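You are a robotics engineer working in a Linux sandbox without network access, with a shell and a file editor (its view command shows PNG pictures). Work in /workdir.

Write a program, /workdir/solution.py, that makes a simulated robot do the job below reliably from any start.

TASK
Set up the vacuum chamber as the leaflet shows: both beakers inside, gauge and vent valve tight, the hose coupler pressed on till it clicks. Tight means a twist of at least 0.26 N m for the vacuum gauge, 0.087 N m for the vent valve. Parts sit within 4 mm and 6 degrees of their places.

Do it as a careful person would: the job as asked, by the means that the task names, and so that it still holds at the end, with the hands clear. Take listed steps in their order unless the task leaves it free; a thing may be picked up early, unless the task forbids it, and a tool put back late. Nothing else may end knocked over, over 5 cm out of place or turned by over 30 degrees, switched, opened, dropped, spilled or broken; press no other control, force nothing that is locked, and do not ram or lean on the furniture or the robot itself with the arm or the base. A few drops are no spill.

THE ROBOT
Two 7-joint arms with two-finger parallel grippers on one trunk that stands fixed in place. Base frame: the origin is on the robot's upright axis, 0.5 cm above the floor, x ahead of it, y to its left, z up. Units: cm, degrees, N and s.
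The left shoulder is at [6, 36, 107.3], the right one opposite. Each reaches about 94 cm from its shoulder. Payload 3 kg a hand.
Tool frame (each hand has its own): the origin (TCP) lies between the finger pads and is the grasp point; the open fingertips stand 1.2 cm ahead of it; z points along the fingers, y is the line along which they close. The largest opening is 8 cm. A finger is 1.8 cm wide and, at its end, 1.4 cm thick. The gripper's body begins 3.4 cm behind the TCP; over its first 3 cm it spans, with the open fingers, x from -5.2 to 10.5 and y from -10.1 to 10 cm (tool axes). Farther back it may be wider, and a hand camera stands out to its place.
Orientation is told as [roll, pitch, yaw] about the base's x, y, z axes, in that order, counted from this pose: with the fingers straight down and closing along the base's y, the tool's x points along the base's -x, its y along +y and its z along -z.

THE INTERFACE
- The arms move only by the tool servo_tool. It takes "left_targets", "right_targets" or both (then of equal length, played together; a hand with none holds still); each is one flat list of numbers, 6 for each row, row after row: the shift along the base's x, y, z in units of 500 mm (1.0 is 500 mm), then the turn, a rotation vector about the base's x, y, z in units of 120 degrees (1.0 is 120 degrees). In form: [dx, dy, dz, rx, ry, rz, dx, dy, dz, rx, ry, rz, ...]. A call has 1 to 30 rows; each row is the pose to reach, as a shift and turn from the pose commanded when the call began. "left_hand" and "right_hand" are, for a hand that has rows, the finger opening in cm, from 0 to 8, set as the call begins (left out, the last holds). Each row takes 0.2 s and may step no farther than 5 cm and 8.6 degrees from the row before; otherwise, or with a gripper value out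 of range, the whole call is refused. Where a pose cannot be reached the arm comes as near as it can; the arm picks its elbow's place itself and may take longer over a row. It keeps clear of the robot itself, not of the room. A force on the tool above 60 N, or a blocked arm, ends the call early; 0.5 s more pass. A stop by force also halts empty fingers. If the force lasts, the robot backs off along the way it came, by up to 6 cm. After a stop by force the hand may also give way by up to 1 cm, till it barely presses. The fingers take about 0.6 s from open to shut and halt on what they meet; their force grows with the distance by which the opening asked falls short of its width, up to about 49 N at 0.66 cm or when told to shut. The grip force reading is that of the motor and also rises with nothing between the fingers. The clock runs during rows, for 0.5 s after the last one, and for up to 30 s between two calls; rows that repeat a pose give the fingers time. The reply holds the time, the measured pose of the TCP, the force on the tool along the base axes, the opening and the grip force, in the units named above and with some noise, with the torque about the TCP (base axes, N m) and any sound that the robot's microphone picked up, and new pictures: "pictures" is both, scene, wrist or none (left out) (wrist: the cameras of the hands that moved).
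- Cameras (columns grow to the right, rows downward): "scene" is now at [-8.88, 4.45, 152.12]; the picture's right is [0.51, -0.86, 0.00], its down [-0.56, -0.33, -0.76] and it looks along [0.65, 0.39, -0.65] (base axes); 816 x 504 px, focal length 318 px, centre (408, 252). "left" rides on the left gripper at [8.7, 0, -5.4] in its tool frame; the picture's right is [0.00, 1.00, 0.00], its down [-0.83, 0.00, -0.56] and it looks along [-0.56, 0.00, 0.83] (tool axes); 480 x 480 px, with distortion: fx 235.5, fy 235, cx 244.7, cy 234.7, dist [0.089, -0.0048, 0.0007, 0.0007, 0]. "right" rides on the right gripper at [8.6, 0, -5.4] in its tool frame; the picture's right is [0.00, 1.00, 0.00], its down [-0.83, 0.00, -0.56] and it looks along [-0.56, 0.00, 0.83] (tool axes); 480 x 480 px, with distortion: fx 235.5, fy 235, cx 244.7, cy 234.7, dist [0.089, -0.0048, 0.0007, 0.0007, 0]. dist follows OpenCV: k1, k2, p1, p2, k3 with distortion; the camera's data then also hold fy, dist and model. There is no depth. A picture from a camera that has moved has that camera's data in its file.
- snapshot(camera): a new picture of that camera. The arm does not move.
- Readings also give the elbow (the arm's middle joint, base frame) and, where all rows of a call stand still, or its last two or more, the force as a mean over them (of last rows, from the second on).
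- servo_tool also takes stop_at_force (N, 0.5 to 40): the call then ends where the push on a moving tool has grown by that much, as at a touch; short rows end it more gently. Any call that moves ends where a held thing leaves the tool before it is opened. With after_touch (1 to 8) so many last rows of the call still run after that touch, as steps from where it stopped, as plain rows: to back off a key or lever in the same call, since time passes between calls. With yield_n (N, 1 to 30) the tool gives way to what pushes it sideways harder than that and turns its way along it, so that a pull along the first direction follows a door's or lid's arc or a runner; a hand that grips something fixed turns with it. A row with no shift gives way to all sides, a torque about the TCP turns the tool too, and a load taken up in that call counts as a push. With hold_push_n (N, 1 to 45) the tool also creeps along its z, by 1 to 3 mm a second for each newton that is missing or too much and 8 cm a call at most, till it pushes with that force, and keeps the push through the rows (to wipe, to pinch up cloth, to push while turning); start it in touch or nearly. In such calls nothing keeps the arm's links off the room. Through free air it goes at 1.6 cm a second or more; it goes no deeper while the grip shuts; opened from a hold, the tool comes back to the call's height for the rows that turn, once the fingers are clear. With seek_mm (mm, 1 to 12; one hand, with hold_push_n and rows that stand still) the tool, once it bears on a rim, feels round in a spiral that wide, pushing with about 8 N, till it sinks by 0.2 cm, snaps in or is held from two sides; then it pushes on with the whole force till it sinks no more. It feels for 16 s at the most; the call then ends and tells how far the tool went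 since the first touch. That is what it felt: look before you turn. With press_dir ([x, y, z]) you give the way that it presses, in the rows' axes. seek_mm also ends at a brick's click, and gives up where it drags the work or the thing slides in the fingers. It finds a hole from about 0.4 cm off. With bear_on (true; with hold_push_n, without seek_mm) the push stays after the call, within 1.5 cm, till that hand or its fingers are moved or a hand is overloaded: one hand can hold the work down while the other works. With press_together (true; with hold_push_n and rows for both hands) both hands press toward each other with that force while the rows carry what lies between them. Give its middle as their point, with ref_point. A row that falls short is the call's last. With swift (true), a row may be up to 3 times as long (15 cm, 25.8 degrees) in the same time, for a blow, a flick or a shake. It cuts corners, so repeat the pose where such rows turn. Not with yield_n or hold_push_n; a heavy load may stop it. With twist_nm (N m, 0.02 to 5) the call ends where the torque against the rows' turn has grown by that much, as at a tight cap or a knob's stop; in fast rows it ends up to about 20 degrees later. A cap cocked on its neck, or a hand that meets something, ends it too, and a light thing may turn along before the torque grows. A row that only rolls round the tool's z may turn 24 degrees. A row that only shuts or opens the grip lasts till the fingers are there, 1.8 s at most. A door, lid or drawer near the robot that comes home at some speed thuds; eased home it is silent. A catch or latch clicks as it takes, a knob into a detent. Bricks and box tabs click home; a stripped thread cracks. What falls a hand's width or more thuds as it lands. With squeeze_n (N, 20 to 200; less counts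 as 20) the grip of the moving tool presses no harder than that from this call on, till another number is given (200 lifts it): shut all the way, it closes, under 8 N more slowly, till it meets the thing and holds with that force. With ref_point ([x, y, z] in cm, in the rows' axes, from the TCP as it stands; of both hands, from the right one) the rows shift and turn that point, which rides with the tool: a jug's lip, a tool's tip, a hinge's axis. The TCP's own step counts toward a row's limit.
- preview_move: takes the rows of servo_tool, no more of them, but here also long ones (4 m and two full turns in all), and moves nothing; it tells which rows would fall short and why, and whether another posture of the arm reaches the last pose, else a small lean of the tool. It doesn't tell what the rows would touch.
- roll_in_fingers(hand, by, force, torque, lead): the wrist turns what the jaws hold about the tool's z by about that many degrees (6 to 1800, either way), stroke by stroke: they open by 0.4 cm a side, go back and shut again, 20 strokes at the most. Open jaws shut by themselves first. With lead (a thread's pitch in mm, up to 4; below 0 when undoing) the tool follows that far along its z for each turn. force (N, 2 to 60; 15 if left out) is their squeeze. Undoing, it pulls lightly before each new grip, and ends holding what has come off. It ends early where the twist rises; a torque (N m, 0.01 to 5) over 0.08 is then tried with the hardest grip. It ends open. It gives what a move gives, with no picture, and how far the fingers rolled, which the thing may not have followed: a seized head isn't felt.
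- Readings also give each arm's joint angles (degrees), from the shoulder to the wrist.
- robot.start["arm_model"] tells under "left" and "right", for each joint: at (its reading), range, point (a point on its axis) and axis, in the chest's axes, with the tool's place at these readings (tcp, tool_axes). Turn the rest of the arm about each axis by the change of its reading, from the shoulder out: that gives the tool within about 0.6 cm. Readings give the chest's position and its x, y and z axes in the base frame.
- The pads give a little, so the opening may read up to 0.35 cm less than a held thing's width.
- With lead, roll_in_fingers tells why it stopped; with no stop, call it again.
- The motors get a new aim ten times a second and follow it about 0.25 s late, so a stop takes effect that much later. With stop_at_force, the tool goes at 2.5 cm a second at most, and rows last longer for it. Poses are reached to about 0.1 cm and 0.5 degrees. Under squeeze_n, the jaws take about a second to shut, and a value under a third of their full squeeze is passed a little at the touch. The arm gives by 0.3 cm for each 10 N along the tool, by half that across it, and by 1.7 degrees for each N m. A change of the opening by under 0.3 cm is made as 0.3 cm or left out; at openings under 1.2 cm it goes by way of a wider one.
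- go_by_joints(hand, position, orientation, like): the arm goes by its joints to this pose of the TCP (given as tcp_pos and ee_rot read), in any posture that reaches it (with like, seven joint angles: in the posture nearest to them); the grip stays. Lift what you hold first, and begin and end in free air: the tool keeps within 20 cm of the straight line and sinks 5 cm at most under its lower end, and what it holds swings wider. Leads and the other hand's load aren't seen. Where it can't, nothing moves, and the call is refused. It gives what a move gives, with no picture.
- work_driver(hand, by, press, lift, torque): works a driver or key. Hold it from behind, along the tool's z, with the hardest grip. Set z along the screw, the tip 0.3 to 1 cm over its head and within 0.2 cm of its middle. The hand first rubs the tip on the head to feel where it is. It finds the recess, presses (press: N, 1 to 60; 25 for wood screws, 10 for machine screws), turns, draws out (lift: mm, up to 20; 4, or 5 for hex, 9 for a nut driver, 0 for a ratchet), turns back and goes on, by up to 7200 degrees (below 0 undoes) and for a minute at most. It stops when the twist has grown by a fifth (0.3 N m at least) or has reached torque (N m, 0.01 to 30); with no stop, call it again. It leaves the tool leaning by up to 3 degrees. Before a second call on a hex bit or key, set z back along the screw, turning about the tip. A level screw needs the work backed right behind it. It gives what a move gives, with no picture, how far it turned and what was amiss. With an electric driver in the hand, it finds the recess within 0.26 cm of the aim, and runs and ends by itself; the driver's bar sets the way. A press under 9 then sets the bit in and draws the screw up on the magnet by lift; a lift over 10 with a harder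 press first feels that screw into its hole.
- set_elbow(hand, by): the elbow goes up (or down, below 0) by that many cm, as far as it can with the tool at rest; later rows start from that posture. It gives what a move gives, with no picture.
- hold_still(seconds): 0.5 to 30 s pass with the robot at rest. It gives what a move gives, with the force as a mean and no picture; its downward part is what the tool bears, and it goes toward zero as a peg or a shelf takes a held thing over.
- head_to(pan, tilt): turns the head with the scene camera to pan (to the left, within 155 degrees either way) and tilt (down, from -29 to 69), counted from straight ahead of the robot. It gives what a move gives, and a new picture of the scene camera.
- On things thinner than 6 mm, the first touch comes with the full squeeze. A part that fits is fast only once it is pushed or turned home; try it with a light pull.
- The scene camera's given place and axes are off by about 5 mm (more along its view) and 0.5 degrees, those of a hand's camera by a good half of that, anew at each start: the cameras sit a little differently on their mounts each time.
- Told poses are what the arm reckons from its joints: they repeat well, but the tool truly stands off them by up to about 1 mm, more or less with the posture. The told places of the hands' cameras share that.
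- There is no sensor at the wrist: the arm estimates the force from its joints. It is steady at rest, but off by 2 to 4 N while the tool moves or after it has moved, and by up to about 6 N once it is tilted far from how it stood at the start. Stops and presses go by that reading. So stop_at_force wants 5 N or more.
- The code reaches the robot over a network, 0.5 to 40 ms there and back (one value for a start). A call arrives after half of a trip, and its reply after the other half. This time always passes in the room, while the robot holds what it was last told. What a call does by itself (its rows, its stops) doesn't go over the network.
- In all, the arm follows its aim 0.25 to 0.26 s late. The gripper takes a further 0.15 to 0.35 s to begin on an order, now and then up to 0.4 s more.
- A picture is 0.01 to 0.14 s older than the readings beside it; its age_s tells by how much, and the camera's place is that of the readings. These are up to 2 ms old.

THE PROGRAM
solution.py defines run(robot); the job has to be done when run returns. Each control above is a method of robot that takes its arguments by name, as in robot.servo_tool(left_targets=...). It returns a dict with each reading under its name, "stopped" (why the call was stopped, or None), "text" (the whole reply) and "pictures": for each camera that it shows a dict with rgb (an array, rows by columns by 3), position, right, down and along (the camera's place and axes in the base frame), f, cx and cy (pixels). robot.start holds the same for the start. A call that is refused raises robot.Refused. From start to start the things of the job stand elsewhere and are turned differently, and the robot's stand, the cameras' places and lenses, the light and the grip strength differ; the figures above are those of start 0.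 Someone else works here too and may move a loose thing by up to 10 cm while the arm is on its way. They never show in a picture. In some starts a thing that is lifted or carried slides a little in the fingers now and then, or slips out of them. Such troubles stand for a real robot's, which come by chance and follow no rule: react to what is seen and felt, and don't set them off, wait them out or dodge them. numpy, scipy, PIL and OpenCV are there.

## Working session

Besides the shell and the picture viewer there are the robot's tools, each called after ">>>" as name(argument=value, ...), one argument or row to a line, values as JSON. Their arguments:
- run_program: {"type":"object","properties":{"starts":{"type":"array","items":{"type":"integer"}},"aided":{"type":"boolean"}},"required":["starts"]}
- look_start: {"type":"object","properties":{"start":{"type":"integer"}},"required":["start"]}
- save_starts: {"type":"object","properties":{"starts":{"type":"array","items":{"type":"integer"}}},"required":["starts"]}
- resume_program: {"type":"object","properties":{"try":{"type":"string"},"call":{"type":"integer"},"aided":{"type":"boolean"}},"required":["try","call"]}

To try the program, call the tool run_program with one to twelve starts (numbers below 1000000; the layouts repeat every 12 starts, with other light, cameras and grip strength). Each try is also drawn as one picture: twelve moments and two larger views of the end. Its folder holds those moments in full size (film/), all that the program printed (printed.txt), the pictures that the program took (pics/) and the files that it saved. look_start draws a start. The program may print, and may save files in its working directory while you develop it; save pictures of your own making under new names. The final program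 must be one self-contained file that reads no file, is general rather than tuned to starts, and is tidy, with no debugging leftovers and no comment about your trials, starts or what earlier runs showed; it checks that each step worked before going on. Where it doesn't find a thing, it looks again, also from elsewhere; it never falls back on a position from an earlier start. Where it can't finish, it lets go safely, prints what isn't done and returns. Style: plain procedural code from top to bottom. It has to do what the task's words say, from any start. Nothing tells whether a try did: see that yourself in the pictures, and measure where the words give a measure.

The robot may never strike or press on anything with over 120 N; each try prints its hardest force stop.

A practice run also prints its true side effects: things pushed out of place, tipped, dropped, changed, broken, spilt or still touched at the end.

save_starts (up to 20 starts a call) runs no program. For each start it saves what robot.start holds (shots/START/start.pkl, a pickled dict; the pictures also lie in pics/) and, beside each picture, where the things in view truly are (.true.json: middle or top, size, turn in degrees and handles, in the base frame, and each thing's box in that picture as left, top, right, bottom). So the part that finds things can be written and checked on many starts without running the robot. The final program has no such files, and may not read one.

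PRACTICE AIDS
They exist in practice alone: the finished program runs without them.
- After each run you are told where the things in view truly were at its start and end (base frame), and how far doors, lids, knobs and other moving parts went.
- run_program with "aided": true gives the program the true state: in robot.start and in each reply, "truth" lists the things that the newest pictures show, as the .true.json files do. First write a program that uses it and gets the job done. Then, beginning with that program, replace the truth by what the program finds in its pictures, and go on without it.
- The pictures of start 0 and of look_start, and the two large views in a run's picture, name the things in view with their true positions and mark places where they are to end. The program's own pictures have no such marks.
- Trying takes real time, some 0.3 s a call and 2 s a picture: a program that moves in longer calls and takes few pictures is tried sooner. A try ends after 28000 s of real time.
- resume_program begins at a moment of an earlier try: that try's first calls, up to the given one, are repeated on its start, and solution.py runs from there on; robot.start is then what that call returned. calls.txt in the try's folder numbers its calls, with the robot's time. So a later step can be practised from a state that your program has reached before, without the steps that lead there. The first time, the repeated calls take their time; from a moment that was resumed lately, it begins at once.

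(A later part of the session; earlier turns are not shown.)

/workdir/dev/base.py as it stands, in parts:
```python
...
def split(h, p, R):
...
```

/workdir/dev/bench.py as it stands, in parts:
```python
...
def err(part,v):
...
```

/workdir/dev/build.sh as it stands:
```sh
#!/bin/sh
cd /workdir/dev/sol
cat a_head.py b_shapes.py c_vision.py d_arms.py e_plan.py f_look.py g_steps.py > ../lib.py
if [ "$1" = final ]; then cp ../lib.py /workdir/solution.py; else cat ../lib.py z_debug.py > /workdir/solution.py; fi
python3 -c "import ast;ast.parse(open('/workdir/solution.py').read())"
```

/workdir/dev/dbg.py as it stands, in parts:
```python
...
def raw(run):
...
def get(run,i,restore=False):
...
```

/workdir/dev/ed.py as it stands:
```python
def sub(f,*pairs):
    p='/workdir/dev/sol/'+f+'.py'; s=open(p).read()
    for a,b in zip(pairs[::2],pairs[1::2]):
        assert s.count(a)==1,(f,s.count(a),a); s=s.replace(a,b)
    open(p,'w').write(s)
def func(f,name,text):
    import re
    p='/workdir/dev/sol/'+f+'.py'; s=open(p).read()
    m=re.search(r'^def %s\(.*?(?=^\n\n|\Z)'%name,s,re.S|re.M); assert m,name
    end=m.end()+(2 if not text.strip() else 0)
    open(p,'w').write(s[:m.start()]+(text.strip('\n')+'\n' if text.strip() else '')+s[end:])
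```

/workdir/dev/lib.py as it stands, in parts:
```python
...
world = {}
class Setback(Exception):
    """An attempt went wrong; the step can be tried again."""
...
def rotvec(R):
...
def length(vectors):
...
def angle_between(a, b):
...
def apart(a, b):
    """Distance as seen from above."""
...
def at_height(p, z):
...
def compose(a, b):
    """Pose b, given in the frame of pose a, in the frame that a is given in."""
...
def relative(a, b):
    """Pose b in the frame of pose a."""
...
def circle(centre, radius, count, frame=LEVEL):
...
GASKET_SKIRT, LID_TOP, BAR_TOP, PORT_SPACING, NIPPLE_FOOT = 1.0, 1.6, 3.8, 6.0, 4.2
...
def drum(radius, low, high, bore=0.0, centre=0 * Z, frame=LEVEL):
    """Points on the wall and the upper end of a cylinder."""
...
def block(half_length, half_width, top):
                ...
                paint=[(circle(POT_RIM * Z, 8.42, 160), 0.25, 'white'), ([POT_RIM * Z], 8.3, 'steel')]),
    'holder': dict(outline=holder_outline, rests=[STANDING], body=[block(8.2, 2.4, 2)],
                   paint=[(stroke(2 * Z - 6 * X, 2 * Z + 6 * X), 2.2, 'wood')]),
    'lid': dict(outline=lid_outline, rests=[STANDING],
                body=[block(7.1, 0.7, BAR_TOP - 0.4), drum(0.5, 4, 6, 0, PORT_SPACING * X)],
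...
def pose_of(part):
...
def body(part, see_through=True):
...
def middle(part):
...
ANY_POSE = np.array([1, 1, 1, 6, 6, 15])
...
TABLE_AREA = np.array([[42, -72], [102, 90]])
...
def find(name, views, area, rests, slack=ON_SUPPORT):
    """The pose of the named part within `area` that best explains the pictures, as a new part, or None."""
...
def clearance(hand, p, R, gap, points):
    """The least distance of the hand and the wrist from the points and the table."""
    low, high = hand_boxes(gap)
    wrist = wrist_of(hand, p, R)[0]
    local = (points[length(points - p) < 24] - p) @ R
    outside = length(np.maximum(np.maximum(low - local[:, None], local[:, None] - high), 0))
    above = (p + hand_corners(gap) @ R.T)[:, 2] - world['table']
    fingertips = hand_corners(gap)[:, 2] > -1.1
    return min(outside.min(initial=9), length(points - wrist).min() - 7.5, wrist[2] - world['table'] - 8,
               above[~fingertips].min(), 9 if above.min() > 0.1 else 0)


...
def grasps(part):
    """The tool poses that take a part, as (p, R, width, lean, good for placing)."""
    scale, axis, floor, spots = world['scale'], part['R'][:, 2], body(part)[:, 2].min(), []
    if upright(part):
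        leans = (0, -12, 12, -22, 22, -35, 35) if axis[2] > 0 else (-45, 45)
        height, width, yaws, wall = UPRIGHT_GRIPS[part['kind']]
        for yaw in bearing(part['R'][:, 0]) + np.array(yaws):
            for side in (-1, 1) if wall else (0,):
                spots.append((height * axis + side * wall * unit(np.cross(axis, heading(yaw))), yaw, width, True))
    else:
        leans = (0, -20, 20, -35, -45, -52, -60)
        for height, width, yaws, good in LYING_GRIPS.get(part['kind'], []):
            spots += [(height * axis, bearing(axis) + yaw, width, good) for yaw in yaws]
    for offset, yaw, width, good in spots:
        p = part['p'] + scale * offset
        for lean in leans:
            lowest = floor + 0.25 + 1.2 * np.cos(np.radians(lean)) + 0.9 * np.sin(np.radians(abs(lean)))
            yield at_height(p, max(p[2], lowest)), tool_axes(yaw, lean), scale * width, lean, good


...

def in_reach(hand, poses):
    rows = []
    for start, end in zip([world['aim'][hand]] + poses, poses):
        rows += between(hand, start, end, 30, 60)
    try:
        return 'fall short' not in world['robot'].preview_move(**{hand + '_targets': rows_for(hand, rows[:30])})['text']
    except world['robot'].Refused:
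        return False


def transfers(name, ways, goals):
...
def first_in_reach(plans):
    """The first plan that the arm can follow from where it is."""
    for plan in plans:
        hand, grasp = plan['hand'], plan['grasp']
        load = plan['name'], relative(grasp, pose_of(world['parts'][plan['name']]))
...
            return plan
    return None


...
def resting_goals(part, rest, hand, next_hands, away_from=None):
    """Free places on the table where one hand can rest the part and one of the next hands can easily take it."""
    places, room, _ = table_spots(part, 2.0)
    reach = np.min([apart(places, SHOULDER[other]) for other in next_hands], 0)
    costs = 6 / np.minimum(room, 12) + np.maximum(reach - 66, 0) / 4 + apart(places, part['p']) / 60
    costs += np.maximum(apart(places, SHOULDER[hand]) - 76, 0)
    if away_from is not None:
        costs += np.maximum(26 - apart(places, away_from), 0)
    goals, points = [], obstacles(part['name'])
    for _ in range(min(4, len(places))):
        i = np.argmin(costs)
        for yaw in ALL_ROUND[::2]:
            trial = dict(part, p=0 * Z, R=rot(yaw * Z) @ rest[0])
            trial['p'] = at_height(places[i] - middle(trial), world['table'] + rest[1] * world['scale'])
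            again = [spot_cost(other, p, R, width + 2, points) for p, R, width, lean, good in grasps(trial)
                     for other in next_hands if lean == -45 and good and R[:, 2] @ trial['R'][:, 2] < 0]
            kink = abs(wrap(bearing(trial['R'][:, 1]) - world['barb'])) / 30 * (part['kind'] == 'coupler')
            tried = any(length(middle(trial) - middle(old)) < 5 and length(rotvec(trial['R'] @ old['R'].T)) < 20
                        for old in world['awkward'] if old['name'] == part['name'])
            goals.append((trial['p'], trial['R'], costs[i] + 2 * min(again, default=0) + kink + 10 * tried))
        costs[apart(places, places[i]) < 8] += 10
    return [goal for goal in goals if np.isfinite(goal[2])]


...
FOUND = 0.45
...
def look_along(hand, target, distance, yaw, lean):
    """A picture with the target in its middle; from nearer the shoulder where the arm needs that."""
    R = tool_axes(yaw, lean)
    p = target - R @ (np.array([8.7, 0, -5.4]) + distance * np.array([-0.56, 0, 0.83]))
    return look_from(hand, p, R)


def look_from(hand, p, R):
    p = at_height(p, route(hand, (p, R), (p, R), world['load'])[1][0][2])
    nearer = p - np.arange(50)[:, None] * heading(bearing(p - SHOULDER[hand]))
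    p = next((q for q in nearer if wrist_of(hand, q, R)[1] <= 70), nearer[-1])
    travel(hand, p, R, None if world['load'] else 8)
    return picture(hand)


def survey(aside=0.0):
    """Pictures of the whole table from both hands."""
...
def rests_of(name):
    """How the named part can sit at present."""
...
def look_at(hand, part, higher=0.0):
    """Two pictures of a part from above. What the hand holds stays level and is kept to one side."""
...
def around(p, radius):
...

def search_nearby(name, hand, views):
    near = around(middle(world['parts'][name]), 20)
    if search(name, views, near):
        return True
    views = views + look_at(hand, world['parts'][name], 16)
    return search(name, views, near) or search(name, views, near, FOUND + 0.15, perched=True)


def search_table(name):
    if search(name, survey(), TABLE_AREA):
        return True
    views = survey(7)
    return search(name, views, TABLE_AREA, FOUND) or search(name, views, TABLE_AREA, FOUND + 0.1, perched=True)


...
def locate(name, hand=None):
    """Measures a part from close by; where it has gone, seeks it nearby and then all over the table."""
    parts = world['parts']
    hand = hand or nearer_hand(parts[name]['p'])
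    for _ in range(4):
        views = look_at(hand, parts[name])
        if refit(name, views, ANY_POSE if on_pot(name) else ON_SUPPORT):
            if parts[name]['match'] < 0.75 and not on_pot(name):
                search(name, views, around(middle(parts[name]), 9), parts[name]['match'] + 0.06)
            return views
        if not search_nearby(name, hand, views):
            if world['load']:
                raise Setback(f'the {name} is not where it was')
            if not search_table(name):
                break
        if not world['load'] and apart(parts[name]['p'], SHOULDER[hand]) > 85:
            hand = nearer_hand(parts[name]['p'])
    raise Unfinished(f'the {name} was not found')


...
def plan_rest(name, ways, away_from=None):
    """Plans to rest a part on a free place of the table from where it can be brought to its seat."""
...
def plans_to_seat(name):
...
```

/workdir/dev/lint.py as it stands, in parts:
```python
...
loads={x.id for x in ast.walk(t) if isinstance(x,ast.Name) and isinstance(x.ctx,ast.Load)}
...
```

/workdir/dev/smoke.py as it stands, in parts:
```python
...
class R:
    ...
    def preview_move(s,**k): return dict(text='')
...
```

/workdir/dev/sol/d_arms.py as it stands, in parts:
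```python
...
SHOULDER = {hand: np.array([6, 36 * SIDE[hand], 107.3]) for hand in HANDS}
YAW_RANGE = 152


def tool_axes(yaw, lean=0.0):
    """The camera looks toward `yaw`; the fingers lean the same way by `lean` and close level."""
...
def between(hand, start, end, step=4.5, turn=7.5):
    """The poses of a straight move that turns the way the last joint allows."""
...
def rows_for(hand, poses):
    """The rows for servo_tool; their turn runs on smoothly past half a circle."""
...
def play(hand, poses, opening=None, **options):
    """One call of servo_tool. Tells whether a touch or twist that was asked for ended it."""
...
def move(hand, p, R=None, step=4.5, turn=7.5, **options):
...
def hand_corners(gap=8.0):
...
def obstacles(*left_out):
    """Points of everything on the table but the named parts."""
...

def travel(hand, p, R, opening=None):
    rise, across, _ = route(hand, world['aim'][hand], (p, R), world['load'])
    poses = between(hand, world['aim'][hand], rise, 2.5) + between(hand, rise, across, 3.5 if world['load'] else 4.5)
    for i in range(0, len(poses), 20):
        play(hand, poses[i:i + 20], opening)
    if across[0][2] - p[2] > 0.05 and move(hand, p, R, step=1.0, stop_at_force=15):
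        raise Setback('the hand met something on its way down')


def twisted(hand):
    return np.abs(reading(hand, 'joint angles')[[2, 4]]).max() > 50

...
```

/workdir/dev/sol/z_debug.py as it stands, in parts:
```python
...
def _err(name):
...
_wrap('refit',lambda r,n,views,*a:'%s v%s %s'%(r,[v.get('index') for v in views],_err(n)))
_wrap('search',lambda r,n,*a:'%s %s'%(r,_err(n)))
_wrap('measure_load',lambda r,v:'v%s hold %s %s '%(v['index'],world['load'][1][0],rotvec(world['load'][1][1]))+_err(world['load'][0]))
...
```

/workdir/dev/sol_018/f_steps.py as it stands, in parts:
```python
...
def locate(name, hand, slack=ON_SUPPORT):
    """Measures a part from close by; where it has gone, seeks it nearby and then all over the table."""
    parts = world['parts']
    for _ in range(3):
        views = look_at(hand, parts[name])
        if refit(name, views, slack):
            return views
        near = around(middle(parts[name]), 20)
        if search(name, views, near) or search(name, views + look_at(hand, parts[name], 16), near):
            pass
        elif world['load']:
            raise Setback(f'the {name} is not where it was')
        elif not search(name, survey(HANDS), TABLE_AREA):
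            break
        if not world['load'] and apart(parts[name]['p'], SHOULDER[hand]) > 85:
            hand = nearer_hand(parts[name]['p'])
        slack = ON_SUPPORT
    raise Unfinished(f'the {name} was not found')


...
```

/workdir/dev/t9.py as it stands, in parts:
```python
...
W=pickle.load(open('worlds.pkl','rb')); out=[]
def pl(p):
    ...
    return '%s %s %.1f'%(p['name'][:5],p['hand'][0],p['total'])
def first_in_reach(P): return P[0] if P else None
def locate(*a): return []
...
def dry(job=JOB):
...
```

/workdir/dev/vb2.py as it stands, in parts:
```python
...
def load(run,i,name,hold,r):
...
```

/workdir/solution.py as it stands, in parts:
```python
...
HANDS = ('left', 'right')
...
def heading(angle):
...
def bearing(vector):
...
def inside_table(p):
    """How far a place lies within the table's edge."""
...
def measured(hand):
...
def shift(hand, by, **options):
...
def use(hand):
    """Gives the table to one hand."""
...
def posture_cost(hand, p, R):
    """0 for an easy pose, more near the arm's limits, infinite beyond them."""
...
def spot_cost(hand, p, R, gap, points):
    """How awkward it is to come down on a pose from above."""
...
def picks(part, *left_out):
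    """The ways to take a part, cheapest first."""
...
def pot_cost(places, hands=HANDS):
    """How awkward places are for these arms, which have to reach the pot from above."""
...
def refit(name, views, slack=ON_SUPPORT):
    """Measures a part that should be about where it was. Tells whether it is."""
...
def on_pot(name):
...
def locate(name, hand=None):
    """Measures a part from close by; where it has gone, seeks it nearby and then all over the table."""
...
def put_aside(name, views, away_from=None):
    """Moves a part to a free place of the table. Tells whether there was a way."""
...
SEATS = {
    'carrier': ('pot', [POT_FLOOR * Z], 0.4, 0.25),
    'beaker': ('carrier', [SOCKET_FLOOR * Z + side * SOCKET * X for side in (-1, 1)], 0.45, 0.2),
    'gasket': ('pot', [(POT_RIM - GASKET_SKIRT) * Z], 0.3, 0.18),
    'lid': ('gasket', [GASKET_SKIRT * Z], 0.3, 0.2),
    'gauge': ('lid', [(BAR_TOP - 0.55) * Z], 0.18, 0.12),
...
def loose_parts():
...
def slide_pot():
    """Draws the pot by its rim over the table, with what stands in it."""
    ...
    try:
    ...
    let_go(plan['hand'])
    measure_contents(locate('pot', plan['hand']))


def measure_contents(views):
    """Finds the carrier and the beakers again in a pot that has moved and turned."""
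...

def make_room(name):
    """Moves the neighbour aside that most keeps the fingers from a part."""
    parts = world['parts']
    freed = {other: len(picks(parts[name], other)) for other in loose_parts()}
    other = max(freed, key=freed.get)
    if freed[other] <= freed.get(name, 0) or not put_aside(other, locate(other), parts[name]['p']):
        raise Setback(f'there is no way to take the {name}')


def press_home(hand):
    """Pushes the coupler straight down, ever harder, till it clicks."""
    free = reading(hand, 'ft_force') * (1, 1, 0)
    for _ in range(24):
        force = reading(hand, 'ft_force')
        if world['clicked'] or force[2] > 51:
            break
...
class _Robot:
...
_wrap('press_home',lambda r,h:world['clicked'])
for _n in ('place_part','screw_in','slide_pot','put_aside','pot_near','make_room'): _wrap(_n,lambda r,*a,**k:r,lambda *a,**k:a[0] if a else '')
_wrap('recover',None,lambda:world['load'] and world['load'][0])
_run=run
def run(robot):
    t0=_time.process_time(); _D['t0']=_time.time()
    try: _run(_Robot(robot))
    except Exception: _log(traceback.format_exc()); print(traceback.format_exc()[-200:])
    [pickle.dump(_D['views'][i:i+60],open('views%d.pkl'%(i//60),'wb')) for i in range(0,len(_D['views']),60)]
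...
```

View /workdir/pics/m.png

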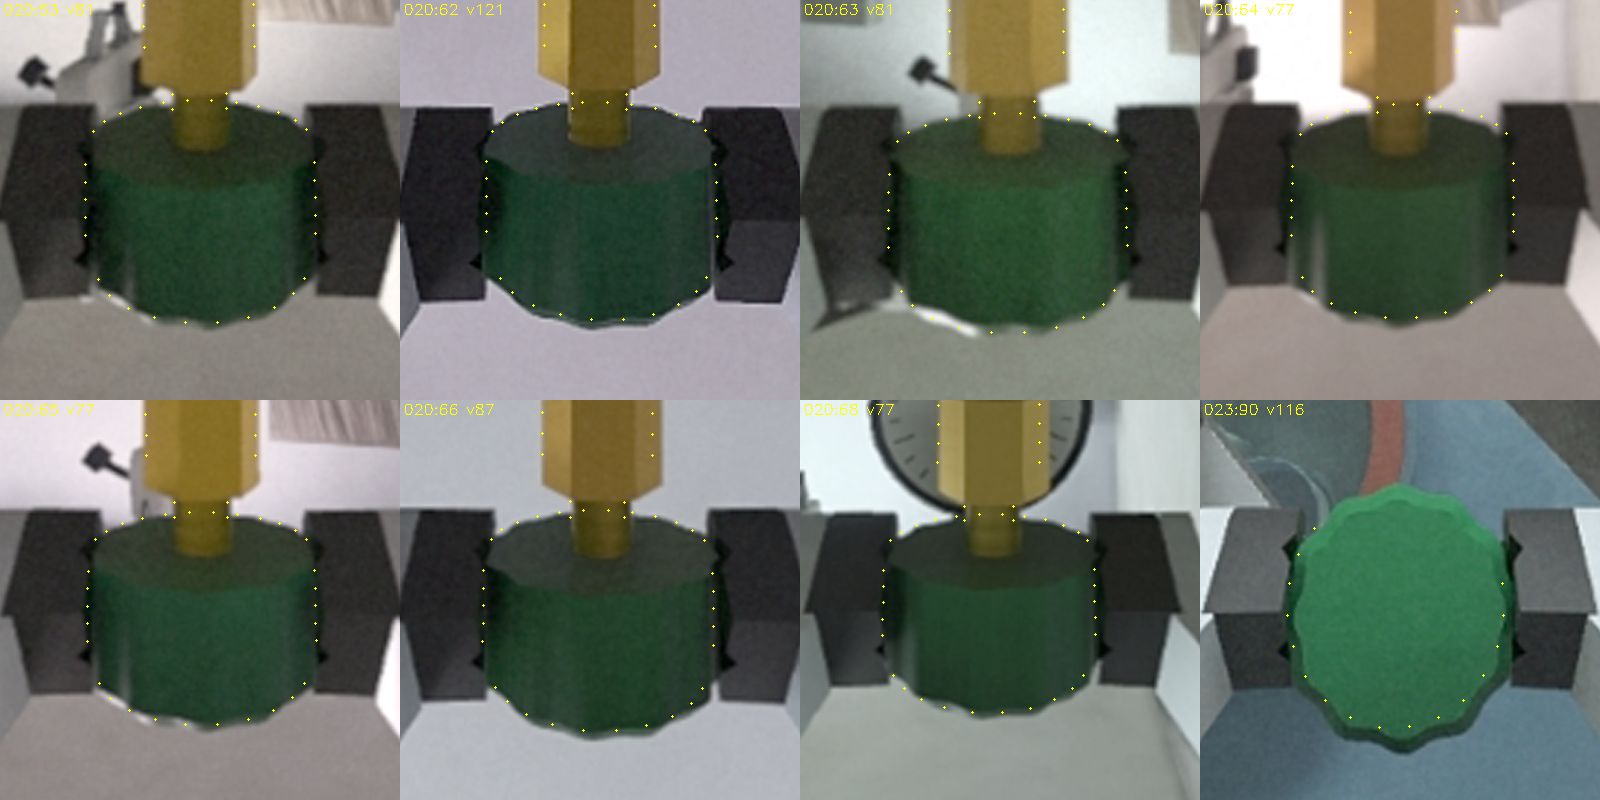

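```bash
cd /workdir/dev && python3 - <<'E'
from ed import *
func('f_look','search','''
def search(name, views, area, least=FOUND + 0.05):
    """Seeks a part in the pictures, a loose one also on top of others. What is installed moves with the pot."""
    parts, stack = world['parts'], ['pot'] + world['installed']
    found = find(name, views, area, rests_of(name))
    if name not in stack:
        lid_top = (parts['lid']['p'][2] - world['table']) / world['scale'] + LID_TOP
        raised = [(R, height + rise) for R, height in rests_of(name) for rise in (0.5, 2.3, lid_top)]
        perched = find(name, views, area, raised, ANY_POSE)
        if perched and perched['match'] > max(found['match'] if found else 0, least) + 0.08:
            found = perched
    if not found or found['match'] < least:
        return False
    moved = at_height(found['p'] - parts[name]['p'], 0)
    for other in stack if name in stack else []:
        parts[other]['p'] = parts[other]['p'] + moved
    parts[name] = found
    return True
''')
func('f_look','search_nearby','')
func('f_look','search_table','')
sub('f_look',"""        if not search_nearby(name, hand, views):
""","""        near = around(middle(parts[name]), 20)
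        if not (search(name, views, near) or search(name, views + look_at(hand, parts[name], 16), near)):
""","if not search_table(name):","if not (search(name, survey(), TABLE_AREA) or search(name, survey(7), TABLE_AREA, FOUND)):",
"    p = at_height(p, route(hand, (p, R), (p, R), world['load'])[1][0][2])\n","    p = at_height(p, max(p[2], clear_height(p, R, world['load'])))\n",
"np.array([8.7, 0, -5.4]) + distance * np.array([-0.56, 0, 0.83])","CAMERA + distance * CAMERA_AXIS")
sub('d_arms',"YAW_RANGE = 152\n","CAMERA, CAMERA_AXIS = np.array([8.7, 0, -5.4]), np.array([-0.56, 0, 0.83])\nYAW_RANGE = 152\n")
func('d_arms','route','''
def clear_height(p, R, load, berth=np.inf):
    """How high the tool has to be for the hand and its load to clear what is within `berth` of them."""
    points, others = np.vstack([hand_corners(), circle(-15 * Z, 6, 8)]), obstacles(*(load or ())[:1])[::2]
    if load:
        name, hold = load
        points = np.vstack([points, body(dict(world['parts'][name], p=hold[0], R=hold[1]))[::3]])
    points = points @ R.T
    beyond = np.maximum(apart(p + points[:, None], others) - berth, 0)
    ground = (others[:, 2] - beyond).max(1, initial=world['table'] + (1 if load else 12))
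    return (ground + 3 - points[:, 2]).max()


def route(hand, start, end, load=None):
    """The corners of a way from over `start` to over `end`. load: a part's name and its pose in the tool's frame.

    The empty hand passes over everything. A load is raised only as far as the things along its way ask.
    """
    poses = [start] + between(hand, start, end, 5, 20)
    heights = np.array([clear_height(p, R, load, 7 if load else np.inf) for p, R in poses])
    heights = np.maximum(heights if load else heights.max(), min(start[0][2], end[0][2]))
    return [(at_height(p, max(height, *[q[2] - apart(p, q) for q, _ in (start, end)])), R)
            for (p, R), height in zip(poses if load else (start, end), heights)]
''')
func('d_arms','travel','''
def travel(hand, p, R, opening=None):
    corners = route(hand, world['aim'][hand], (p, R), world['load'])
    poses = between(hand, world['aim'][hand], corners[0], 2.5) + corners[:1]
    for start, end in zip(corners, corners[1:]):
        poses += between(hand, start, end, 3.5 if world['load'] else 4.5)
    for i in range(0, len(poses), 20):
        play(hand, poses[i:i + 20], opening)
    if corners[-1][0][2] - p[2] > 0.05 and move(hand, p, R, step=1.0, stop_at_force=15):
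        raise Setback('the hand met something on its way down')
''')
func('e_plan','in_reach','''
def in_reach(hand, poses):
    rows = []
    for start, end in zip([world['aim'][hand]] + poses, poses):
        rows += between(hand, start, end, 30, 60)
    try:
        return 'fall short' not in world['robot'].preview_move(**{hand + '_targets': rows_for(hand, rows[:30])})['text']
    except world['robot'].Refused:
        return False
''')
sub('e_plan',"""        onward = [plan['release']] if plan['name'] == 'pot' else route(hand, grasp, plan['release'], load)
        if in_reach(hand, route(hand, world['aim'][hand], grasp)[1:] + onward):
""","""        onward = [] if plan['name'] == 'pot' else route(hand, grasp, plan['release'], load)
        approach = route(hand, world['aim'][hand], grasp)[-1]
        if in_reach(hand, [approach, grasp, *onward[:-1:2], *onward[-1:], plan['release']]):
""",
"9 if above.min() > 0.1 else 0","9 if above.min() > -0.3 else 0",
"""            yield at_height(p, max(p[2], lowest)), tool_axes(yaw, lean), scale * width, lean, good
""","""            R = tool_axes(yaw, lean)
            stem_hidden = part['kind'] in ('gauge', 'valve') and angle_between(R @ CAMERA, axis) < 40
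            yield at_height(p, max(p[2], lowest)), R, scale * width, lean, good and not stem_hidden
""",
"length(rotvec(trial['R'] @ old['R'].T)) < 20","angle_between(trial['R'] @ Z, old['R'] @ Z) < 20")
sub('b_shapes',"""body=[block(8.2, 2.4, 2)],
""","""body=[block(8.2, 2.4, 2)],
                   clear=[drum(0.45, 2, 3.6, 0, side * 6.7 * X) for side in (-1, 1)],
""")
sub('z_debug',"lambda r,n,*a:'%s %s'%(r,_err(n)))","lambda r,n,*a,**k:'%s %s'%(r,_err(n)))")
E
./build.sh; python3 lint.py; awk 'length>120{print FILENAME":"FNR": "$0}' sol/[a-g]*.py; python3 smoke.py; cat t9.py; grep -h "first_in_reach -> .* gauge" ../runs/02[13]_*/log.txt | sed 's/.*-> //' | cut -c1-120 | head -40
```

```text
unused top: ['run']
import pickle,time,copy,sys
exec(open('lib.py').read())
np.set_printoptions(precision=0,suppress=True,linewidth=200)
W=pickle.load(open('worlds.pkl','rb')); out=[]
def pl(p):
    f=lambda q:'y%d l%d'%(swing_and_yaw(p['hand'],*q)[1],angle_between(q[1][:,2],-Z))
    return '%s %s %.1f'%(p['name'][:5],p['hand'][0],p['total'])
def first_in_reach(P): return P[0] if P else None
def locate(*a): return []
def check_neighbours(*a): pass
def refit(*a): return True
def take(plan,v):
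    out.append(pl(plan)); world['plan']=plan
def land(*a):
    p=world['plan']; world['parts'][p['name']].update(p=p['goal'][0],R=p['goal'][1]); world['clicked']=True; return True
insert=land
def set_down(p): out[-1]='ASIDE '+out[-1]; land()
def carry(p,b=None): return p['goal']
def shift(*a,**k): land(); out[-1]='SLIDE %s'%world['parts']['pot']['p'][:2]
def let_go(h): pass
press_home=let_go
def recover(): pass
def dry(job=JOB):
    world['barb'] = bearing(world['parts']['coupler']['R'][:, 1]); out.clear()
    for name in job:
        attempts(place_part,name); world['installed'].append(name)
if __name__=='__main__':
  for s,w in W.items():
    world.clear(); world.update(copy.deepcopy(w)); world.update(installed=[],clicked=False); t0=time.time()
    try: dry()
    except Unfinished as e: out.append('FAIL %s'%e)
    print(s%12,' | '.join(out),'%.0fs'%(time.time()-t0))
left gauge w5.0 o7.2 [ 59.6  -15.95  75.21] yaw -133 lean 45 => [61.38 34.23 91.98] yaw -120 lean 45 cost 2.6/3.3 of 2
right gauge w5.0 o7.2 [ 77.62 -40.76  75.27] yaw 68 lean 19 => [ 72.   -46.55  75.27] yaw 90 lean 19 cost 1.3/5.4 of 12
right gauge w5.0 o7.2 [ 72.19 -46.4   75.32] yaw -89 lean 45 => [66.59 13.64 92.06] yaw -14 lean 45 cost 2.2/3.1 of 2
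right gauge w5.0 o7.2 [ 66.18 -29.16  75.91] yaw 101 lean 0 => [ 67.45 -14.    75.91] yaw 0 lean 0 cost 1.5/5.2 of 12
left gauge w5.0 o7.2 [ 67.3  -14.07  76.2 ] yaw -178 lean 45 => [67.3  11.88 92.92] yaw -120 lean 45 cost 1.9/2.6 of 2
right gauge w5.0 o7.2 [ 65.22 -25.52  74.72] yaw 27 lean 0 => [ 67.52 -11.73  74.72] yaw 105 lean 0 cost 2.5/5.8 of 11
right gauge w5.0 o7.2 [ 67.56 -11.71  75.01] yaw 149 lean 45 => [64.58 12.35 91.71] yaw 119 lean 44 cost 2.0/2.9 of 3
right gauge w1.7 o3.9 [ 59.84 -35.9   75.67] yaw 23 lean 0 => [ 68.   -14.85  75.67] yaw 90 lean 0 cost 3.4/6.3 of 7
right gauge w5.0 o7.2 [ 68.01 -11.44  75.95] yaw 91 lean 45 => [63.31 21.45 92.65] yaw 0 lean 45 cost 1.7/2.8 of 2
right gauge w5.0 o7.2 [ 55.03 -23.41  75.82] yaw 58 lean 45 => [64.75 10.82 92.57] yaw 119 lean 45 cost 1.8/2.7 of 2
right gauge w5.0 o6.0 [ 61.69 -35.67  75.48] yaw -23 lean 0 => [ 67.45 -14.    75.48] yaw 44 lean 0 cost 5.2/8.4 of 1
left gauge w5.0 o7.2 [ 67.41 -13.86  75.76] yaw -181 lean 45 => [67.49 12.02 92.52] yaw -120 lean 45 cost 2.2/2.9 of 2
right gauge w5.0 o7.2 [ 70.71 -46.69  76.03] yaw -63 lean 19 => [ 70.   -52.55  76.04] yaw 90 lean 19 cost 1.6/5.4 of 12
right gauge w5.0 o7.2 [ 70.03 -52.61  76.08] yaw -89 lean 45 => [66.4   7.9  92.74] yaw 120 lean 45 cost 2.1/3.0 of 2
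right gauge w5.0 o7.2 [ 74.06 -48.78  75.81] yaw 109 lean 0 => [ 70.   -52.55  75.8 ] yaw 44 lean 0 cost 1.8/5.3 of 12
right gauge w5.0 o7.2 [ 69.77 -52.83  76.09] yaw -91 lean 45 => [66.4   7.9  92.74] yaw 119 lean 44 cost 2.1/3.0 of 2
right gauge w5.0 o7.2 [ 58.1  -23.9   74.94] yaw 93 lean 19 => [63.52 -3.73 74.94] yaw -30 lean 20 cost 1.2/5.1 of 12
right gauge w5.0 o7.2 [63.49 -3.86 74.98] yaw 147 lean 45 => [66.24 21.55 91.8 ] yaw 89 lean 45 cost 1.8/2.9 of 2
right gauge w5.0 o6.0 [ 53.14 -33.3   74.76] yaw 76 lean 19 => [ 68.27 -18.48  74.74] yaw 120 lean 19 cost 2.2/5.2 of 12
right gauge w5.0 o7.2 [ 68.37 -18.58  74.79] yaw -59 lean 45 => [66.37  7.39 91.57] yaw -14 lean 45 cost 2.1/3.0 of 2
left gauge w5.0 o7.2 [80.74 16.41 76.2 ] yaw -69 lean 19 => [60.27 58.47 76.21] yaw -120 lean 20 cost 1.3/4.7 of 12
left gauge w5.0 o7.2 [60.38 58.62 76.25] yaw 59 lean 45 => [59.85 32.09 93.05] yaw -60 lean 45 cost 1.8/2.6 of 2
right gauge w1.7 o3.9 [ 77.13 -42.62  76.24] yaw 146 lean 0 => [ 67.43 -12.47  76.25] yaw 119 lean 0 cost 2.3/5.1 of 12
right gauge w5.0 o7.2 [65.75 -9.45 76.53] yaw 119 lean 45 => [64.51 19.2  93.25] yaw -15 lean 44 cost 1.8/2.9 of 1
right gauge w5.0 o7.2 [ 55.06 -23.4   75.81] yaw 58 lean 45 => [65.63 11.59 92.61] yaw -15 lean 45 cost 1.8/2.8 of 2
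left gauge w5.0 o7.2 [ 59.67 -16.04  75.15] yaw -133 lean 45 => [61.46 33.77 91.87] yaw -120 lean 44 cost 2.6/3.4 of 2
right gauge w5.0 o7.2 [ 77.49 -40.85  75.11] yaw 68 lean 19 => [ 72.   -46.55  75.11] yaw 90 lean 19 cost 1.3/5.4 of 12
right gauge w5.0 o7.2 [ 77.26 -41.19  75.11] yaw 67 lean 19 => [ 72.   -46.55  75.11] yaw 90 lean 19 cost 1.3/5.3 of 12
right gauge w5.0 o7.2 [ 71.98 -46.52  75.16] yaw -89 lean 45 => [66.63 13.3  91.99] yaw -15 lean 45 cost 2.2/3.1 of 2
right gauge w5.0 o7.2 [ 66.17 -29.18  75.84] yaw 101 lean 0 => [ 67.45 -14.    75.84] yaw 0 lean 0 cost 1.5/5.2 of 12
left gauge w5.0 o7.2 [ 67.44 -14.    76.13] yaw -181 lean 45 => [67.25 11.39 92.84] yaw -120 lean 44 cost 2.2/2.9 of 2
right gauge w5.0 o7.2 [ 65.98 -25.21  74.74] yaw 21 lean 0 => [ 67.53 -11.73  74.74] yaw 104 lean 0 cost 2.6/5.9 of 11
right gauge w5.0 o7.2 [ 67.57 -11.81  75.02] yaw 150 lean 45 => [64.45 12.63 91.74] yaw 119 lean 45 cost 2.1/3.0 of 3
right gauge w1.7 o3.9 [ 59.68 -35.84  75.71] yaw 23 lean 0 => [ 66.   -14.86  75.71] yaw 90 lean 0 cost 3.5/6.3 of 7
right gauge w5.0 o7.2 [ 66.02 -11.32  75.99] yaw 90 lean 45 => [63.34 21.33 92.74] yaw 0 lean 45 cost 1.7/2.8 of 2
right gauge w5.0 o6.0 [ 61.75 -35.98  75.57] yaw -18 lean 0 => [ 67.45 -14.    75.57] yaw 45 lean 0 cost 4.5/7.6 of 2
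right gauge w5.0 o7.2 [ 59.65 -35.13  75.8 ] yaw -26 lean 19 => [ 67.45 -14.    75.8 ] yaw 45 lean 20 cost 2.5/5.7 of 12
left gauge w5.0 o7.2 [ 67.4  -13.79  75.85] yaw -184 lean 45 => [66.74 11.35 92.63] yaw -120 lean 45 cost 2.4/3.2 of 3
right gauge w5.0 o7.2 [ 70.8  -46.54  76.05] yaw -63 lean 19 => [ 70.   -52.55  76.05] yaw 90 lean 19 cost 1.6/5.4 of 12
right gauge w5.0 o7.2 [ 70.08 -52.61  76.09] yaw -90 lean 45 => [66.11  8.05 92.77] yaw 120 lean 45 cost 2.1/3.0 of 2Traceback (most recent call last):
  File "/workdir/dev/smoke.py", line 23, in <module>
    try: run(R())
         ~~~^^^^^
  File "<string>", line 1633, in run
  File "<string>", line 1075, in explore
  File "<string>", line 1057, in survey
  File "<string>", line 811, in use
  File "<string>", line 799, in park
  File "<string>", line 780, in travel
  File "<string>", line 776, in route
TypeError: 'numpy.float64' object is not iterable
```

```bash
cd /workdir/dev && python3 - <<'E'
from ed import *
func('d_arms','route','''
def route(hand, start, end, load=None):
    """The corners of a way from over `start` to over `end`. load: a part's name and its pose in the tool's frame.

    The empty hand passes over everything. A load is raised only as far as the things along its way ask.
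    """
    poses = [start] + between(hand, start, end, 7 if load else 100, 22)
    heights = [max(clear_height(p, R, load, 7 if load else np.inf), min(start[0][2], end[0][2])) for p, R in poses]
    if not load:
        poses, heights = [start, end], [max(heights)] * 2
    return [(at_height(p, max(height, start[0][2] - apart(p, start[0]), end[0][2] - apart(p, end[0]))), R)
            for (p, R), height in zip(poses, heights)]
''')
E
./build.sh; python3 smoke.py; sed -i "s/world.update(installed=\[\],clicked=False)/world.update(installed=[],clicked=False,awkward=[],blocked=[],load=None)/" t9.py
cat > t10.py <<'E'
exec(open('t9.py').read().split("if __name__")[0])
def take(plan,v):
    world['plan']=plan; t=time.time(); h=plan['hand']; load=plan['name'],relative(plan['grasp'],pose_of(world['parts'][plan['name']])); out.append('')
    if plan['name']=='pot': return
    C=route(h,plan['grasp'],plan['release'],load); t=time.time()-t; pts=obstacles(plan['name']); tree=cKDTree(pts); hs=[];cl=[];cl2=[]
    for a,b in zip(C,C[1:]):
        for q in between(h,a,b,3.5):
            p,R=compose(q,load[1]); B=body(dict(world['parts'][plan['name']],p=p,R=R)); cl.append(tree.query(B)[0].min()); cl2.append(clearance(h,*q,4,pts))
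        hs.append(int(B[:,2].min()-world['table']))
    print('  ',pl(plan),hs,'load %.1f hand %.1f  %.1fs'%(min(cl),min(cl2),t))
for s,w in list(W.items())[:int(sys.argv[1])]:
    world.clear(); world.update(copy.deepcopy(w)); world.update(installed=[],clicked=False,awkward=[],blocked=[],load=None); print(s); dry()
E
python3 t10.py 3
```

```text
Trying again: the fingers did not close on the pot
Trying again: the fingers did not close on the pot
ok ['gasket', 'carrier', 'pot', 'holder', 'lid', 'first beaker', 'second beaker', 'coupler', 'gauge', 'valve'] []
24
   carri l 1.6 [13, 13, 13, 13] load 3.0 hand 9.0  0.0s
   first l 2.5 [13, 13, 13, 13] load 3.1 hand 9.0  0.0s
   secon l 2.4 [13, 13, 13] load 3.0 hand 9.0  0.0s
   gaske l 1.4 [8, 13, 13, 13, 13, 13] load 3.0 hand 3.3  0.0s
   lid l 1.1 [14, 14, 14, 14] load 3.0 hand 5.0  0.1s
   gauge l 3.4 [6, 5, 4, 10, 16, 19, 19, 19] load 3.0 hand 4.4  0.1s
   valve l 3.8 [5, 5, 9, 11, 12] load 6.1 hand 6.6  0.0s
   valve l 2.0 [17, 20, 23, 23, 23, 23] load 2.9 hand 4.9  0.0s
   coupl r 6.3 [6, 6, 6, 11, 17, 22, 23] load 3.1 hand 4.9  0.0s
25
   carri l 7.8 [13, 13, 13, 13, 13, 13, 13] load 3.0 hand 9.0  0.1s
   first l 2.7 [10, 10, 13, 13, 13, 13] load 3.0 hand 9.0  0.0s
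   secon l 2.7 [13, 13] load 3.0 hand 9.0  0.0s
   gaske l 1.4 [13, 13, 13, 13, 13] load 3.0 hand 3.2  0.0s
   lid r 1.9 [14, 14, 14, 14] load 3.0 hand 5.0  0.1s
   gauge r 6.1 [8, 8, 6, 6, 12] load 3.0 hand 3.3  0.0s
   gauge l 2.6 [17, 18, 19, 19, 19, 19] load 3.0 hand 5.6  0.0s
   valve r 6.5 [6, 6, 12, 17] load 7.7 hand 6.2  0.0s
   valve l 2.2 [21, 23, 23, 23, 23, 23] load 2.8 hand 5.2  0.0s
   coupl r 2.8 [6, 6, 6, 9, 15, 21, 23] load 3.2 hand 5.2  0.0s
26
   carri l 2.2 [13, 13, 13, 13, 13] load 3.0 hand 9.0  0.0s
   first l 2.7 [13, 13, 13] load 3.0 hand 9.0  0.0s
   secon l 2.4 [12, 13, 13] load 3.0 hand 9.0  0.0s
   gaske l 1.4 [5, 11, 13, 13, 13, 13] load 3.0 hand 3.2  0.0s
   lid r 1.6 [14, 14, 14, 14] load 3.0 hand 5.0  0.1s
   gauge r 5.9 [6, 6, 7, 10, 11] load 5.0 hand 5.9  0.0s
   gauge l 2.8 [17, 19, 18, 19, 19, 19, 19] load 2.9 hand 4.9  0.0s
   valve r 4.9 [9, 9, 8, 7, 10, 17, 22, 24, 24, 23] load 3.7 hand 4.2  0.1s
   coupl r 2.5 [6, 6, 6, 10, 16, 21, 23] load 3.0 hand 5.2  0.0s
```

```bash
cd /workdir/dev && cat ../runs/0*/printed.txt | grep "has moved\|not where" | sort | uniq -c; python3 - <<'E'
from ed import *
sub('d_arms',"7 if load else 100, 22)","3.5 if load else 100, 15)","7 if load else np.inf","4 if load else np.inf","(others[:, 2] - beyond)","(others[:, 2] - 2 * beyond)")
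sub('e_plan',"onward[:-1:2]","onward[:-1:4]")
E
./build.sh; python3 t10.py 3 | sed 's/, /,/g'
```

```text
      1 Stopped: the coupler has moved. Not done: coupler
      4 Trying again: the carrier has moved
      1 Trying again: the carrier is not where it was
     13 Trying again: the coupler has moved
      1 Trying again: the first beaker has moved
      2 Trying again: the gasket has moved
      1 Trying again: the gasket is not where it was
      1 Trying again: the lid is not where it was
      1 Trying again: the pot has moved
      2 Trying again: the second beaker has moved
      4 Trying again: the valve has moved
24
   carri l 1.6 [13,13,13,13,13,13,13] load 3.0 hand 9.0  0.1s
   first l 2.5 [6,12,13,13,13,13,13,13] load 3.1 hand 7.4  0.0s
   secon l 2.4 [3,7,13,13,13,13] load 3.0 hand 8.3  0.0s
   gaske l 1.4 [3,3,4,10,13,13,13,13,13,13,13] load 3.0 hand 3.3  0.1s
   lid l 1.1 [14,14,14,14,14,14,14,14] load 3.0 hand 5.0  0.1s
   gauge l 3.4 [5,5,5,5,3,3,3,7,12,14,17,19,19,19,17] load 3.0 hand 3.8  0.1s
   valve l 3.8 [3,3,3,4,4,4,6] load 5.2 hand 5.5  0.0s
   valve l 2.0 [7,12,16,18,21,23,23,23,23,23] load 2.9 hand 4.5  0.0s
   coupl r 6.3 [6,5,6,6,6,5,3,3,10,12,17,18,22,23] load 3.0 hand 4.2  0.1s
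25
   carri l 7.8 [12,13,13,13,13,13,13,13,13,13] load 3.0 hand 9.0  0.1s
   first l 2.7 [4,5,10,10,10,13,13,13,13,12,13] load 3.0 hand 7.8  0.1s
   secon l 2.7 [13,13,13,13] load 3.0 hand 9.0  0.0s
   gaske l 1.4 [3,10,13,13,13,13,13,13,13] load 3.0 hand 3.2  0.1s
   lid r 1.9 [14,14,14,14,14,14,14] load 3.0 hand 5.0  0.1s
   gauge r 6.1 [8,8,8,8,6,6,6,6,4,3] load 3.0 hand 3.3  0.1s
   gauge l 2.6 [10,13,16,17,19,19,19,19,17] load 3.0 hand 4.7  0.1s
   valve r 6.5 [4,5,4,3,3,6,12] load 4.8 hand 5.1  0.0s
   valve l 2.2 [16,19,20,23,23,23,23,23,23] load 2.8 hand 5.2  0.0s
   coupl r 2.8 [6,4,6,6,6,4,3,5,8,12,16,19,23] load 3.0 hand 4.6  0.1s
26
   carri l 2.2 [13,13,13,13,13,13,13] load 3.0 hand 9.0  0.1s
   first l 2.7 [13,13,13,13,13,13] load 3.0 hand 8.8  0.0s
   secon l 2.4 [3,6,13,13,13,13] load 3.0 hand 8.5  0.0s
   gaske l 1.4 [3,3,4,4,10,13,13,13,13,13,13,13] load 3.0 hand 3.2  0.1s
   lid r 1.6 [14,14,14,14,14,14,14] load 3.0 hand 5.0  0.1s
   gauge r 5.9 [5,5,6,5,5,3,4] load 3.9 hand 4.7  0.0s
   gauge l 2.8 [13,14,15,18,18,19,19,19,19,17] load 3.0 hand 3.3  0.1s
   valve r 4.9 [7,8,9,9,8,6,6,7,6,4,9,15,17,21,22,23,23,23,23,23] load 3.0 hand 3.6  0.1s
   coupl r 2.5 [6,5,6,6,6,5,3,7,9,13,17,19,23] load 3.0 hand 4.4  0.1s
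```

```bash
cd /workdir/dev && python3 - <<'E'
from ed import *
func('d_arms','clear_height','''
def clear_height(p, R, load, berth=np.inf):
    """How high the tool has to be for the hand and its load to clear what is within `berth` of them.

    Loose parts get a wider berth, since someone may have moved them.
    """
    points, held = np.vstack([hand_corners(), circle(-15 * Z, 6, 8)]), (load or ())[:1]
    if load:
        name, hold = load
        points = np.vstack([points, body(dict(world['parts'][name], p=hold[0], R=hold[1]))[::3]])
    points, ground = points @ R.T, world['table'] + (0.5 if load else 12)
    for left_out, wider in (((), 0), (('pot', 'holder', 'coupler', *world['installed']), 8)):
        others = obstacles(*held, *left_out)[::2]
        beyond = np.maximum(apart(p + points[:, None], others) - berth - wider, 0)
        ground = np.maximum(ground, (others[:, 2] - 2 * beyond).max(1, initial=0))
    return (ground + 3 - points[:, 2]).max()
''')
func('g_steps','measure_contents','''
def push_pot(name):
    """Pushes the pot by its wall, with all that is on it, away from a part that lies too close to be taken."""
    parts, stack, ways = world['parts'], ['pot'] + world['installed'], []
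    start, points = parts['pot']['p'], obstacles()
    for yaw in bearing(start - middle(parts[name])) + np.arange(-75, 76, 15):
        p, goal = start + 7.5 * Z - 10.4 * heading(yaw), start + 7 * heading(yaw)
        if min(inside_table(goal), apart(obstacles(*stack), goal).min()) > 11:
            for hand, R in [(hand, R) for hand in HANDS for R in (tool_axes(yaw, 55), tool_axes(yaw + 180, -62))]:
                cost = spot_cost(hand, p, R, 5, points) + posture_cost(hand, p + goal - start, R) + pot_cost(goal)
                ways.append((cost - apart(goal, middle(parts[name])), hand, p, R, heading(yaw)))
    if not any(np.isfinite(way[0]) for way in ways):
        raise Setback(f'the {name} lies too close to the pot')
    _, hand, p, R, ahead = min(ways, key=lambda way: way[0])
    use(hand)
    travel(hand, p - 3 * ahead, R, 5)
    move(hand, p + 7.7 * ahead, step=0.5, stop_at_force=30)
    for other in stack:
        parts[other]['p'] = parts[other]['p'] + max((measured(hand)[0] - p) @ ahead - 0.7, 0) * ahead
    shift(hand, -4 * ahead, step=1.0)
    measure_stack(hand)


def measure_stack(hand):
    """Finds the pot, and what is installed in it, again after it has moved and turned."""
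    parts = world['parts']
    bases = {name: SEATS[parts[name]['kind']][0] for name in world['installed']}
    poses = {name: relative(pose_of(parts[base]), pose_of(parts[name])) for name, base in bases.items()}
    edge = 'gasket' if 'gasket' in bases else 'pot'
    R, views = parts[edge]['R'], locate(edge, hand)
    parts[edge]['R'], parts['pot']['p'] = R, at_height(parts[edge]['p'], parts['pot']['p'][2])
    for name, base in bases.items():
        parts[name]['p'], parts[name]['R'] = compose(pose_of(parts[base]), poses[name])
        refit(name, views)
''')
sub('g_steps',"measure_contents(locate('pot', plan['hand']))","measure_stack(plan['hand'])")
func('g_steps','make_room','''
def make_room(name):
    """Moves the neighbour aside that most keeps the fingers from a part."""
    part = world['parts'][name]
    freed = {other: len(picks(part, other)) for other in loose_parts()}
    if not on_pot(name):
        freed['pot'] = len(picks(part, 'pot', *world['installed']))
    other = max(freed, key=freed.get, default=None)
    if not other or freed[other] <= len(picks(part)):
        raise Setback(f'there is no way to take the {name}')
    if other == 'pot':
        push_pot(name)
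    elif not put_aside(other, locate(other), part['p']):
        raise Setback(f'the {other} is in the way of the {name}')
''')
sub('z_debug',"'make_room'): _wrap","'make_room','push_pot'): _wrap","""    try: _run(_Robot(robot))
""","""    if robot.start['time']>1 and '_STATE' in globals():
        import base64,zlib
        saved=pickle.loads(zlib.decompress(base64.b64decode(_STATE))); done=list(saved['installed']); _att=attempts
        def _ex():
            world.update({k:v for k,v in saved.items() if k not in('aim','load')}); world['installed']=[]
        def _at(step,name):
            world['barb']=saved['barb']
            if name not in done: _att(step,name)
        globals().update(explore=_ex,attempts=_at)
    try: _run(_Robot(robot))
""")
E
cat > state.py <<'E'
# state.py run:start view  -> appends the saved world to solution.py
from dbg import *
import base64,zlib
r=raw(sys.argv[1])[int(sys.argv[2])]; print('call',r['call'])
open('/workdir/solution.py','a').write("\n_STATE=%r\n"%base64.b64encode(zlib.compress(r['world'])))
E
./build.sh; python3 lint.py; awk 'length>120{print FILENAME":"FNR": "$0}' sol/[a-g]*.py; python3 smoke.py; python3 state.py 023:90 123; tail -30 ../runs/023_start90/calls.txt | cut -c1-60 | head -22
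```

```text
unused top: ['run']
Trying again: the fingers did not close on the pot
Trying again: the fingers did not close on the pot
ok ['gasket', 'carrier', 'pot', 'holder', 'lid', 'first beaker', 'second beaker', 'coupler', 'gauge', 'valve'] []
call 586
588 1326.5 s servo_tool
589 1327.6 s servo_tool
590 1328.3 s servo_tool
591 1331.7 s servo_tool
592 1332.6 s servo_tool
593 1334.7 s servo_tool
594 1336.2 s servo_tool
595 1338.5 s servo_tool
596 1339.4 s servo_tool
597 1343.2 s servo_tool
598 1344.1 s servo_tool
599 1346.3 s servo_tool
600 1348.0 s servo_tool
601 1351.9 s servo_tool
602 1352.8 s servo_tool
603 1354.4 s servo_tool
604 1355.3 s servo_tool
605 1359.0 s servo_tool
606 1360.0 s servo_tool
607 1362.3 s servo_tool
608 1363.8 s servo_tool
609 1365.2 s servo_tool
```

```bash
cd /workdir/dev && python3 - <<'E'
from bench import *
for run,idx,name in (('023:77',(90,91),'coupler'),('023:77',(92,93),'coupler'),('021:77',(91,92),'coupler'),('023:95',(95,96,97,98),'valve'),('023:90',(86,87),'valve'),('023:90',(111,112),'valve')):
    vs=[get(run,i,i==idx[0]) for i in idx]; t=time.time()
    r=search(name,vs,around(middle(world['parts'][name]),20)); p=world['parts'][name]; e,tr=err(p,vs[0])
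    print(run,idx,r,e,'tilt %d/%s'%(angle_between(p['R'][:,2],Z),tr and tr['tilt']),'m%.2f'%p['match'],'%.1fs'%(time.time()-t))
    if r:
        P=plans_to_seat(name); Q=plan_rest(name,picks(p)); print('   ',len(P),len(Q),Q and (Q[0]['hand'],Q[0]['goal'][0],Q[0]['goal'][1][:,2],round(Q[0]['total'],1)))
E
```

```text
023:77 (90, 91) True [ 0.05  0.08 -0.07] tilt 90/90 m0.68 1.8s
    1 2 ('right', array([ 63.01, -54.49,  75.13]), array([0., 1., 0.]), np.float64(6.8))
023:77 (92, 93) True [-0.    0.11 -0.01] tilt 86/90 m0.74 1.8s
    1 2 ('right', array([ 63.01, -54.49,  75.13]), array([0., 1., 0.]), np.float64(6.7))
021:77 (91, 92) True [ 0.04  0.11 -0.12] tilt 3/6 m0.76 1.7sTraceback (most recent call last):
  File "<stdin>", line 7, in <module>
  File "<string>", line 1409, in plans_to_seat
  File "<string>", line 928, in picks
  File "<string>", line 752, in obstacles
KeyError: 'blocked'
```

>>> resume_program(
  try="023_start90",
  call=605,
  aided=true,
)

```text
start 90: the program ran to its end; ended at 1949 s after 261 calls; force stops 0; side effects: none; picture: runs/024_start90/film.png
truly, at the start (base frame, cm): vacuum pot middle [86.4, -1.4, 79.3], turned -98.0 degrees; cup carrier middle [65.8, 22.8, 78.5], turned -100.0 degrees; silicone beaker middle [71.6, 4.9, 78.1], turned 20.0 degrees; silicone beaker middle [84.7, 18.3, 78.1], turned 56.0 degrees; rim gasket middle [72.3, 44.4, 74.8], turned 1.0 degrees; chamber lid middle [64.8, -10.6, 77.0], turned -88.0 degrees; vacuum gauge middle [62.2, -37.0, 75.1], turned -154.0 degrees; vent valve middle [55.9, -29.5, 75.5], turned -126.0 degrees; hose coupler middle [67.6, -42.6, 78.0], turned -88.0 degrees; fittings holder middle [66.8, -35.8, 75.8], turned -88.0 degrees
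truly, at the end (base frame, cm): vacuum pot middle [65.1, 10.5, 79.3], turned -97.0 degrees; cup carrier middle [65.2, 10.4, 79.0], turned -93.0 degrees; silicone beaker middle [65.1, 5.8, 79.1], turned 3.0 degrees; silicone beaker middle [65.5, 15.0, 79.1], turned 97.0 degrees; rim gasket middle [65.0, 10.5, 84.3], turned -5.0 degrees; chamber lid middle [64.9, 10.5, 87.5], turned -95.0 degrees; vacuum gauge middle [64.9, 10.5, 91.0], turned -34.0 degrees; vent valve middle [65.5, 16.5, 89.8], turned -122.0 degrees; hose coupler middle [64.9, 4.6, 90.8], turned -89.0 degrees
Trying again: the valve slipped out of the fingers
The chamber is set up.
cpu 14 s, real 636 s, 35 pictures
```

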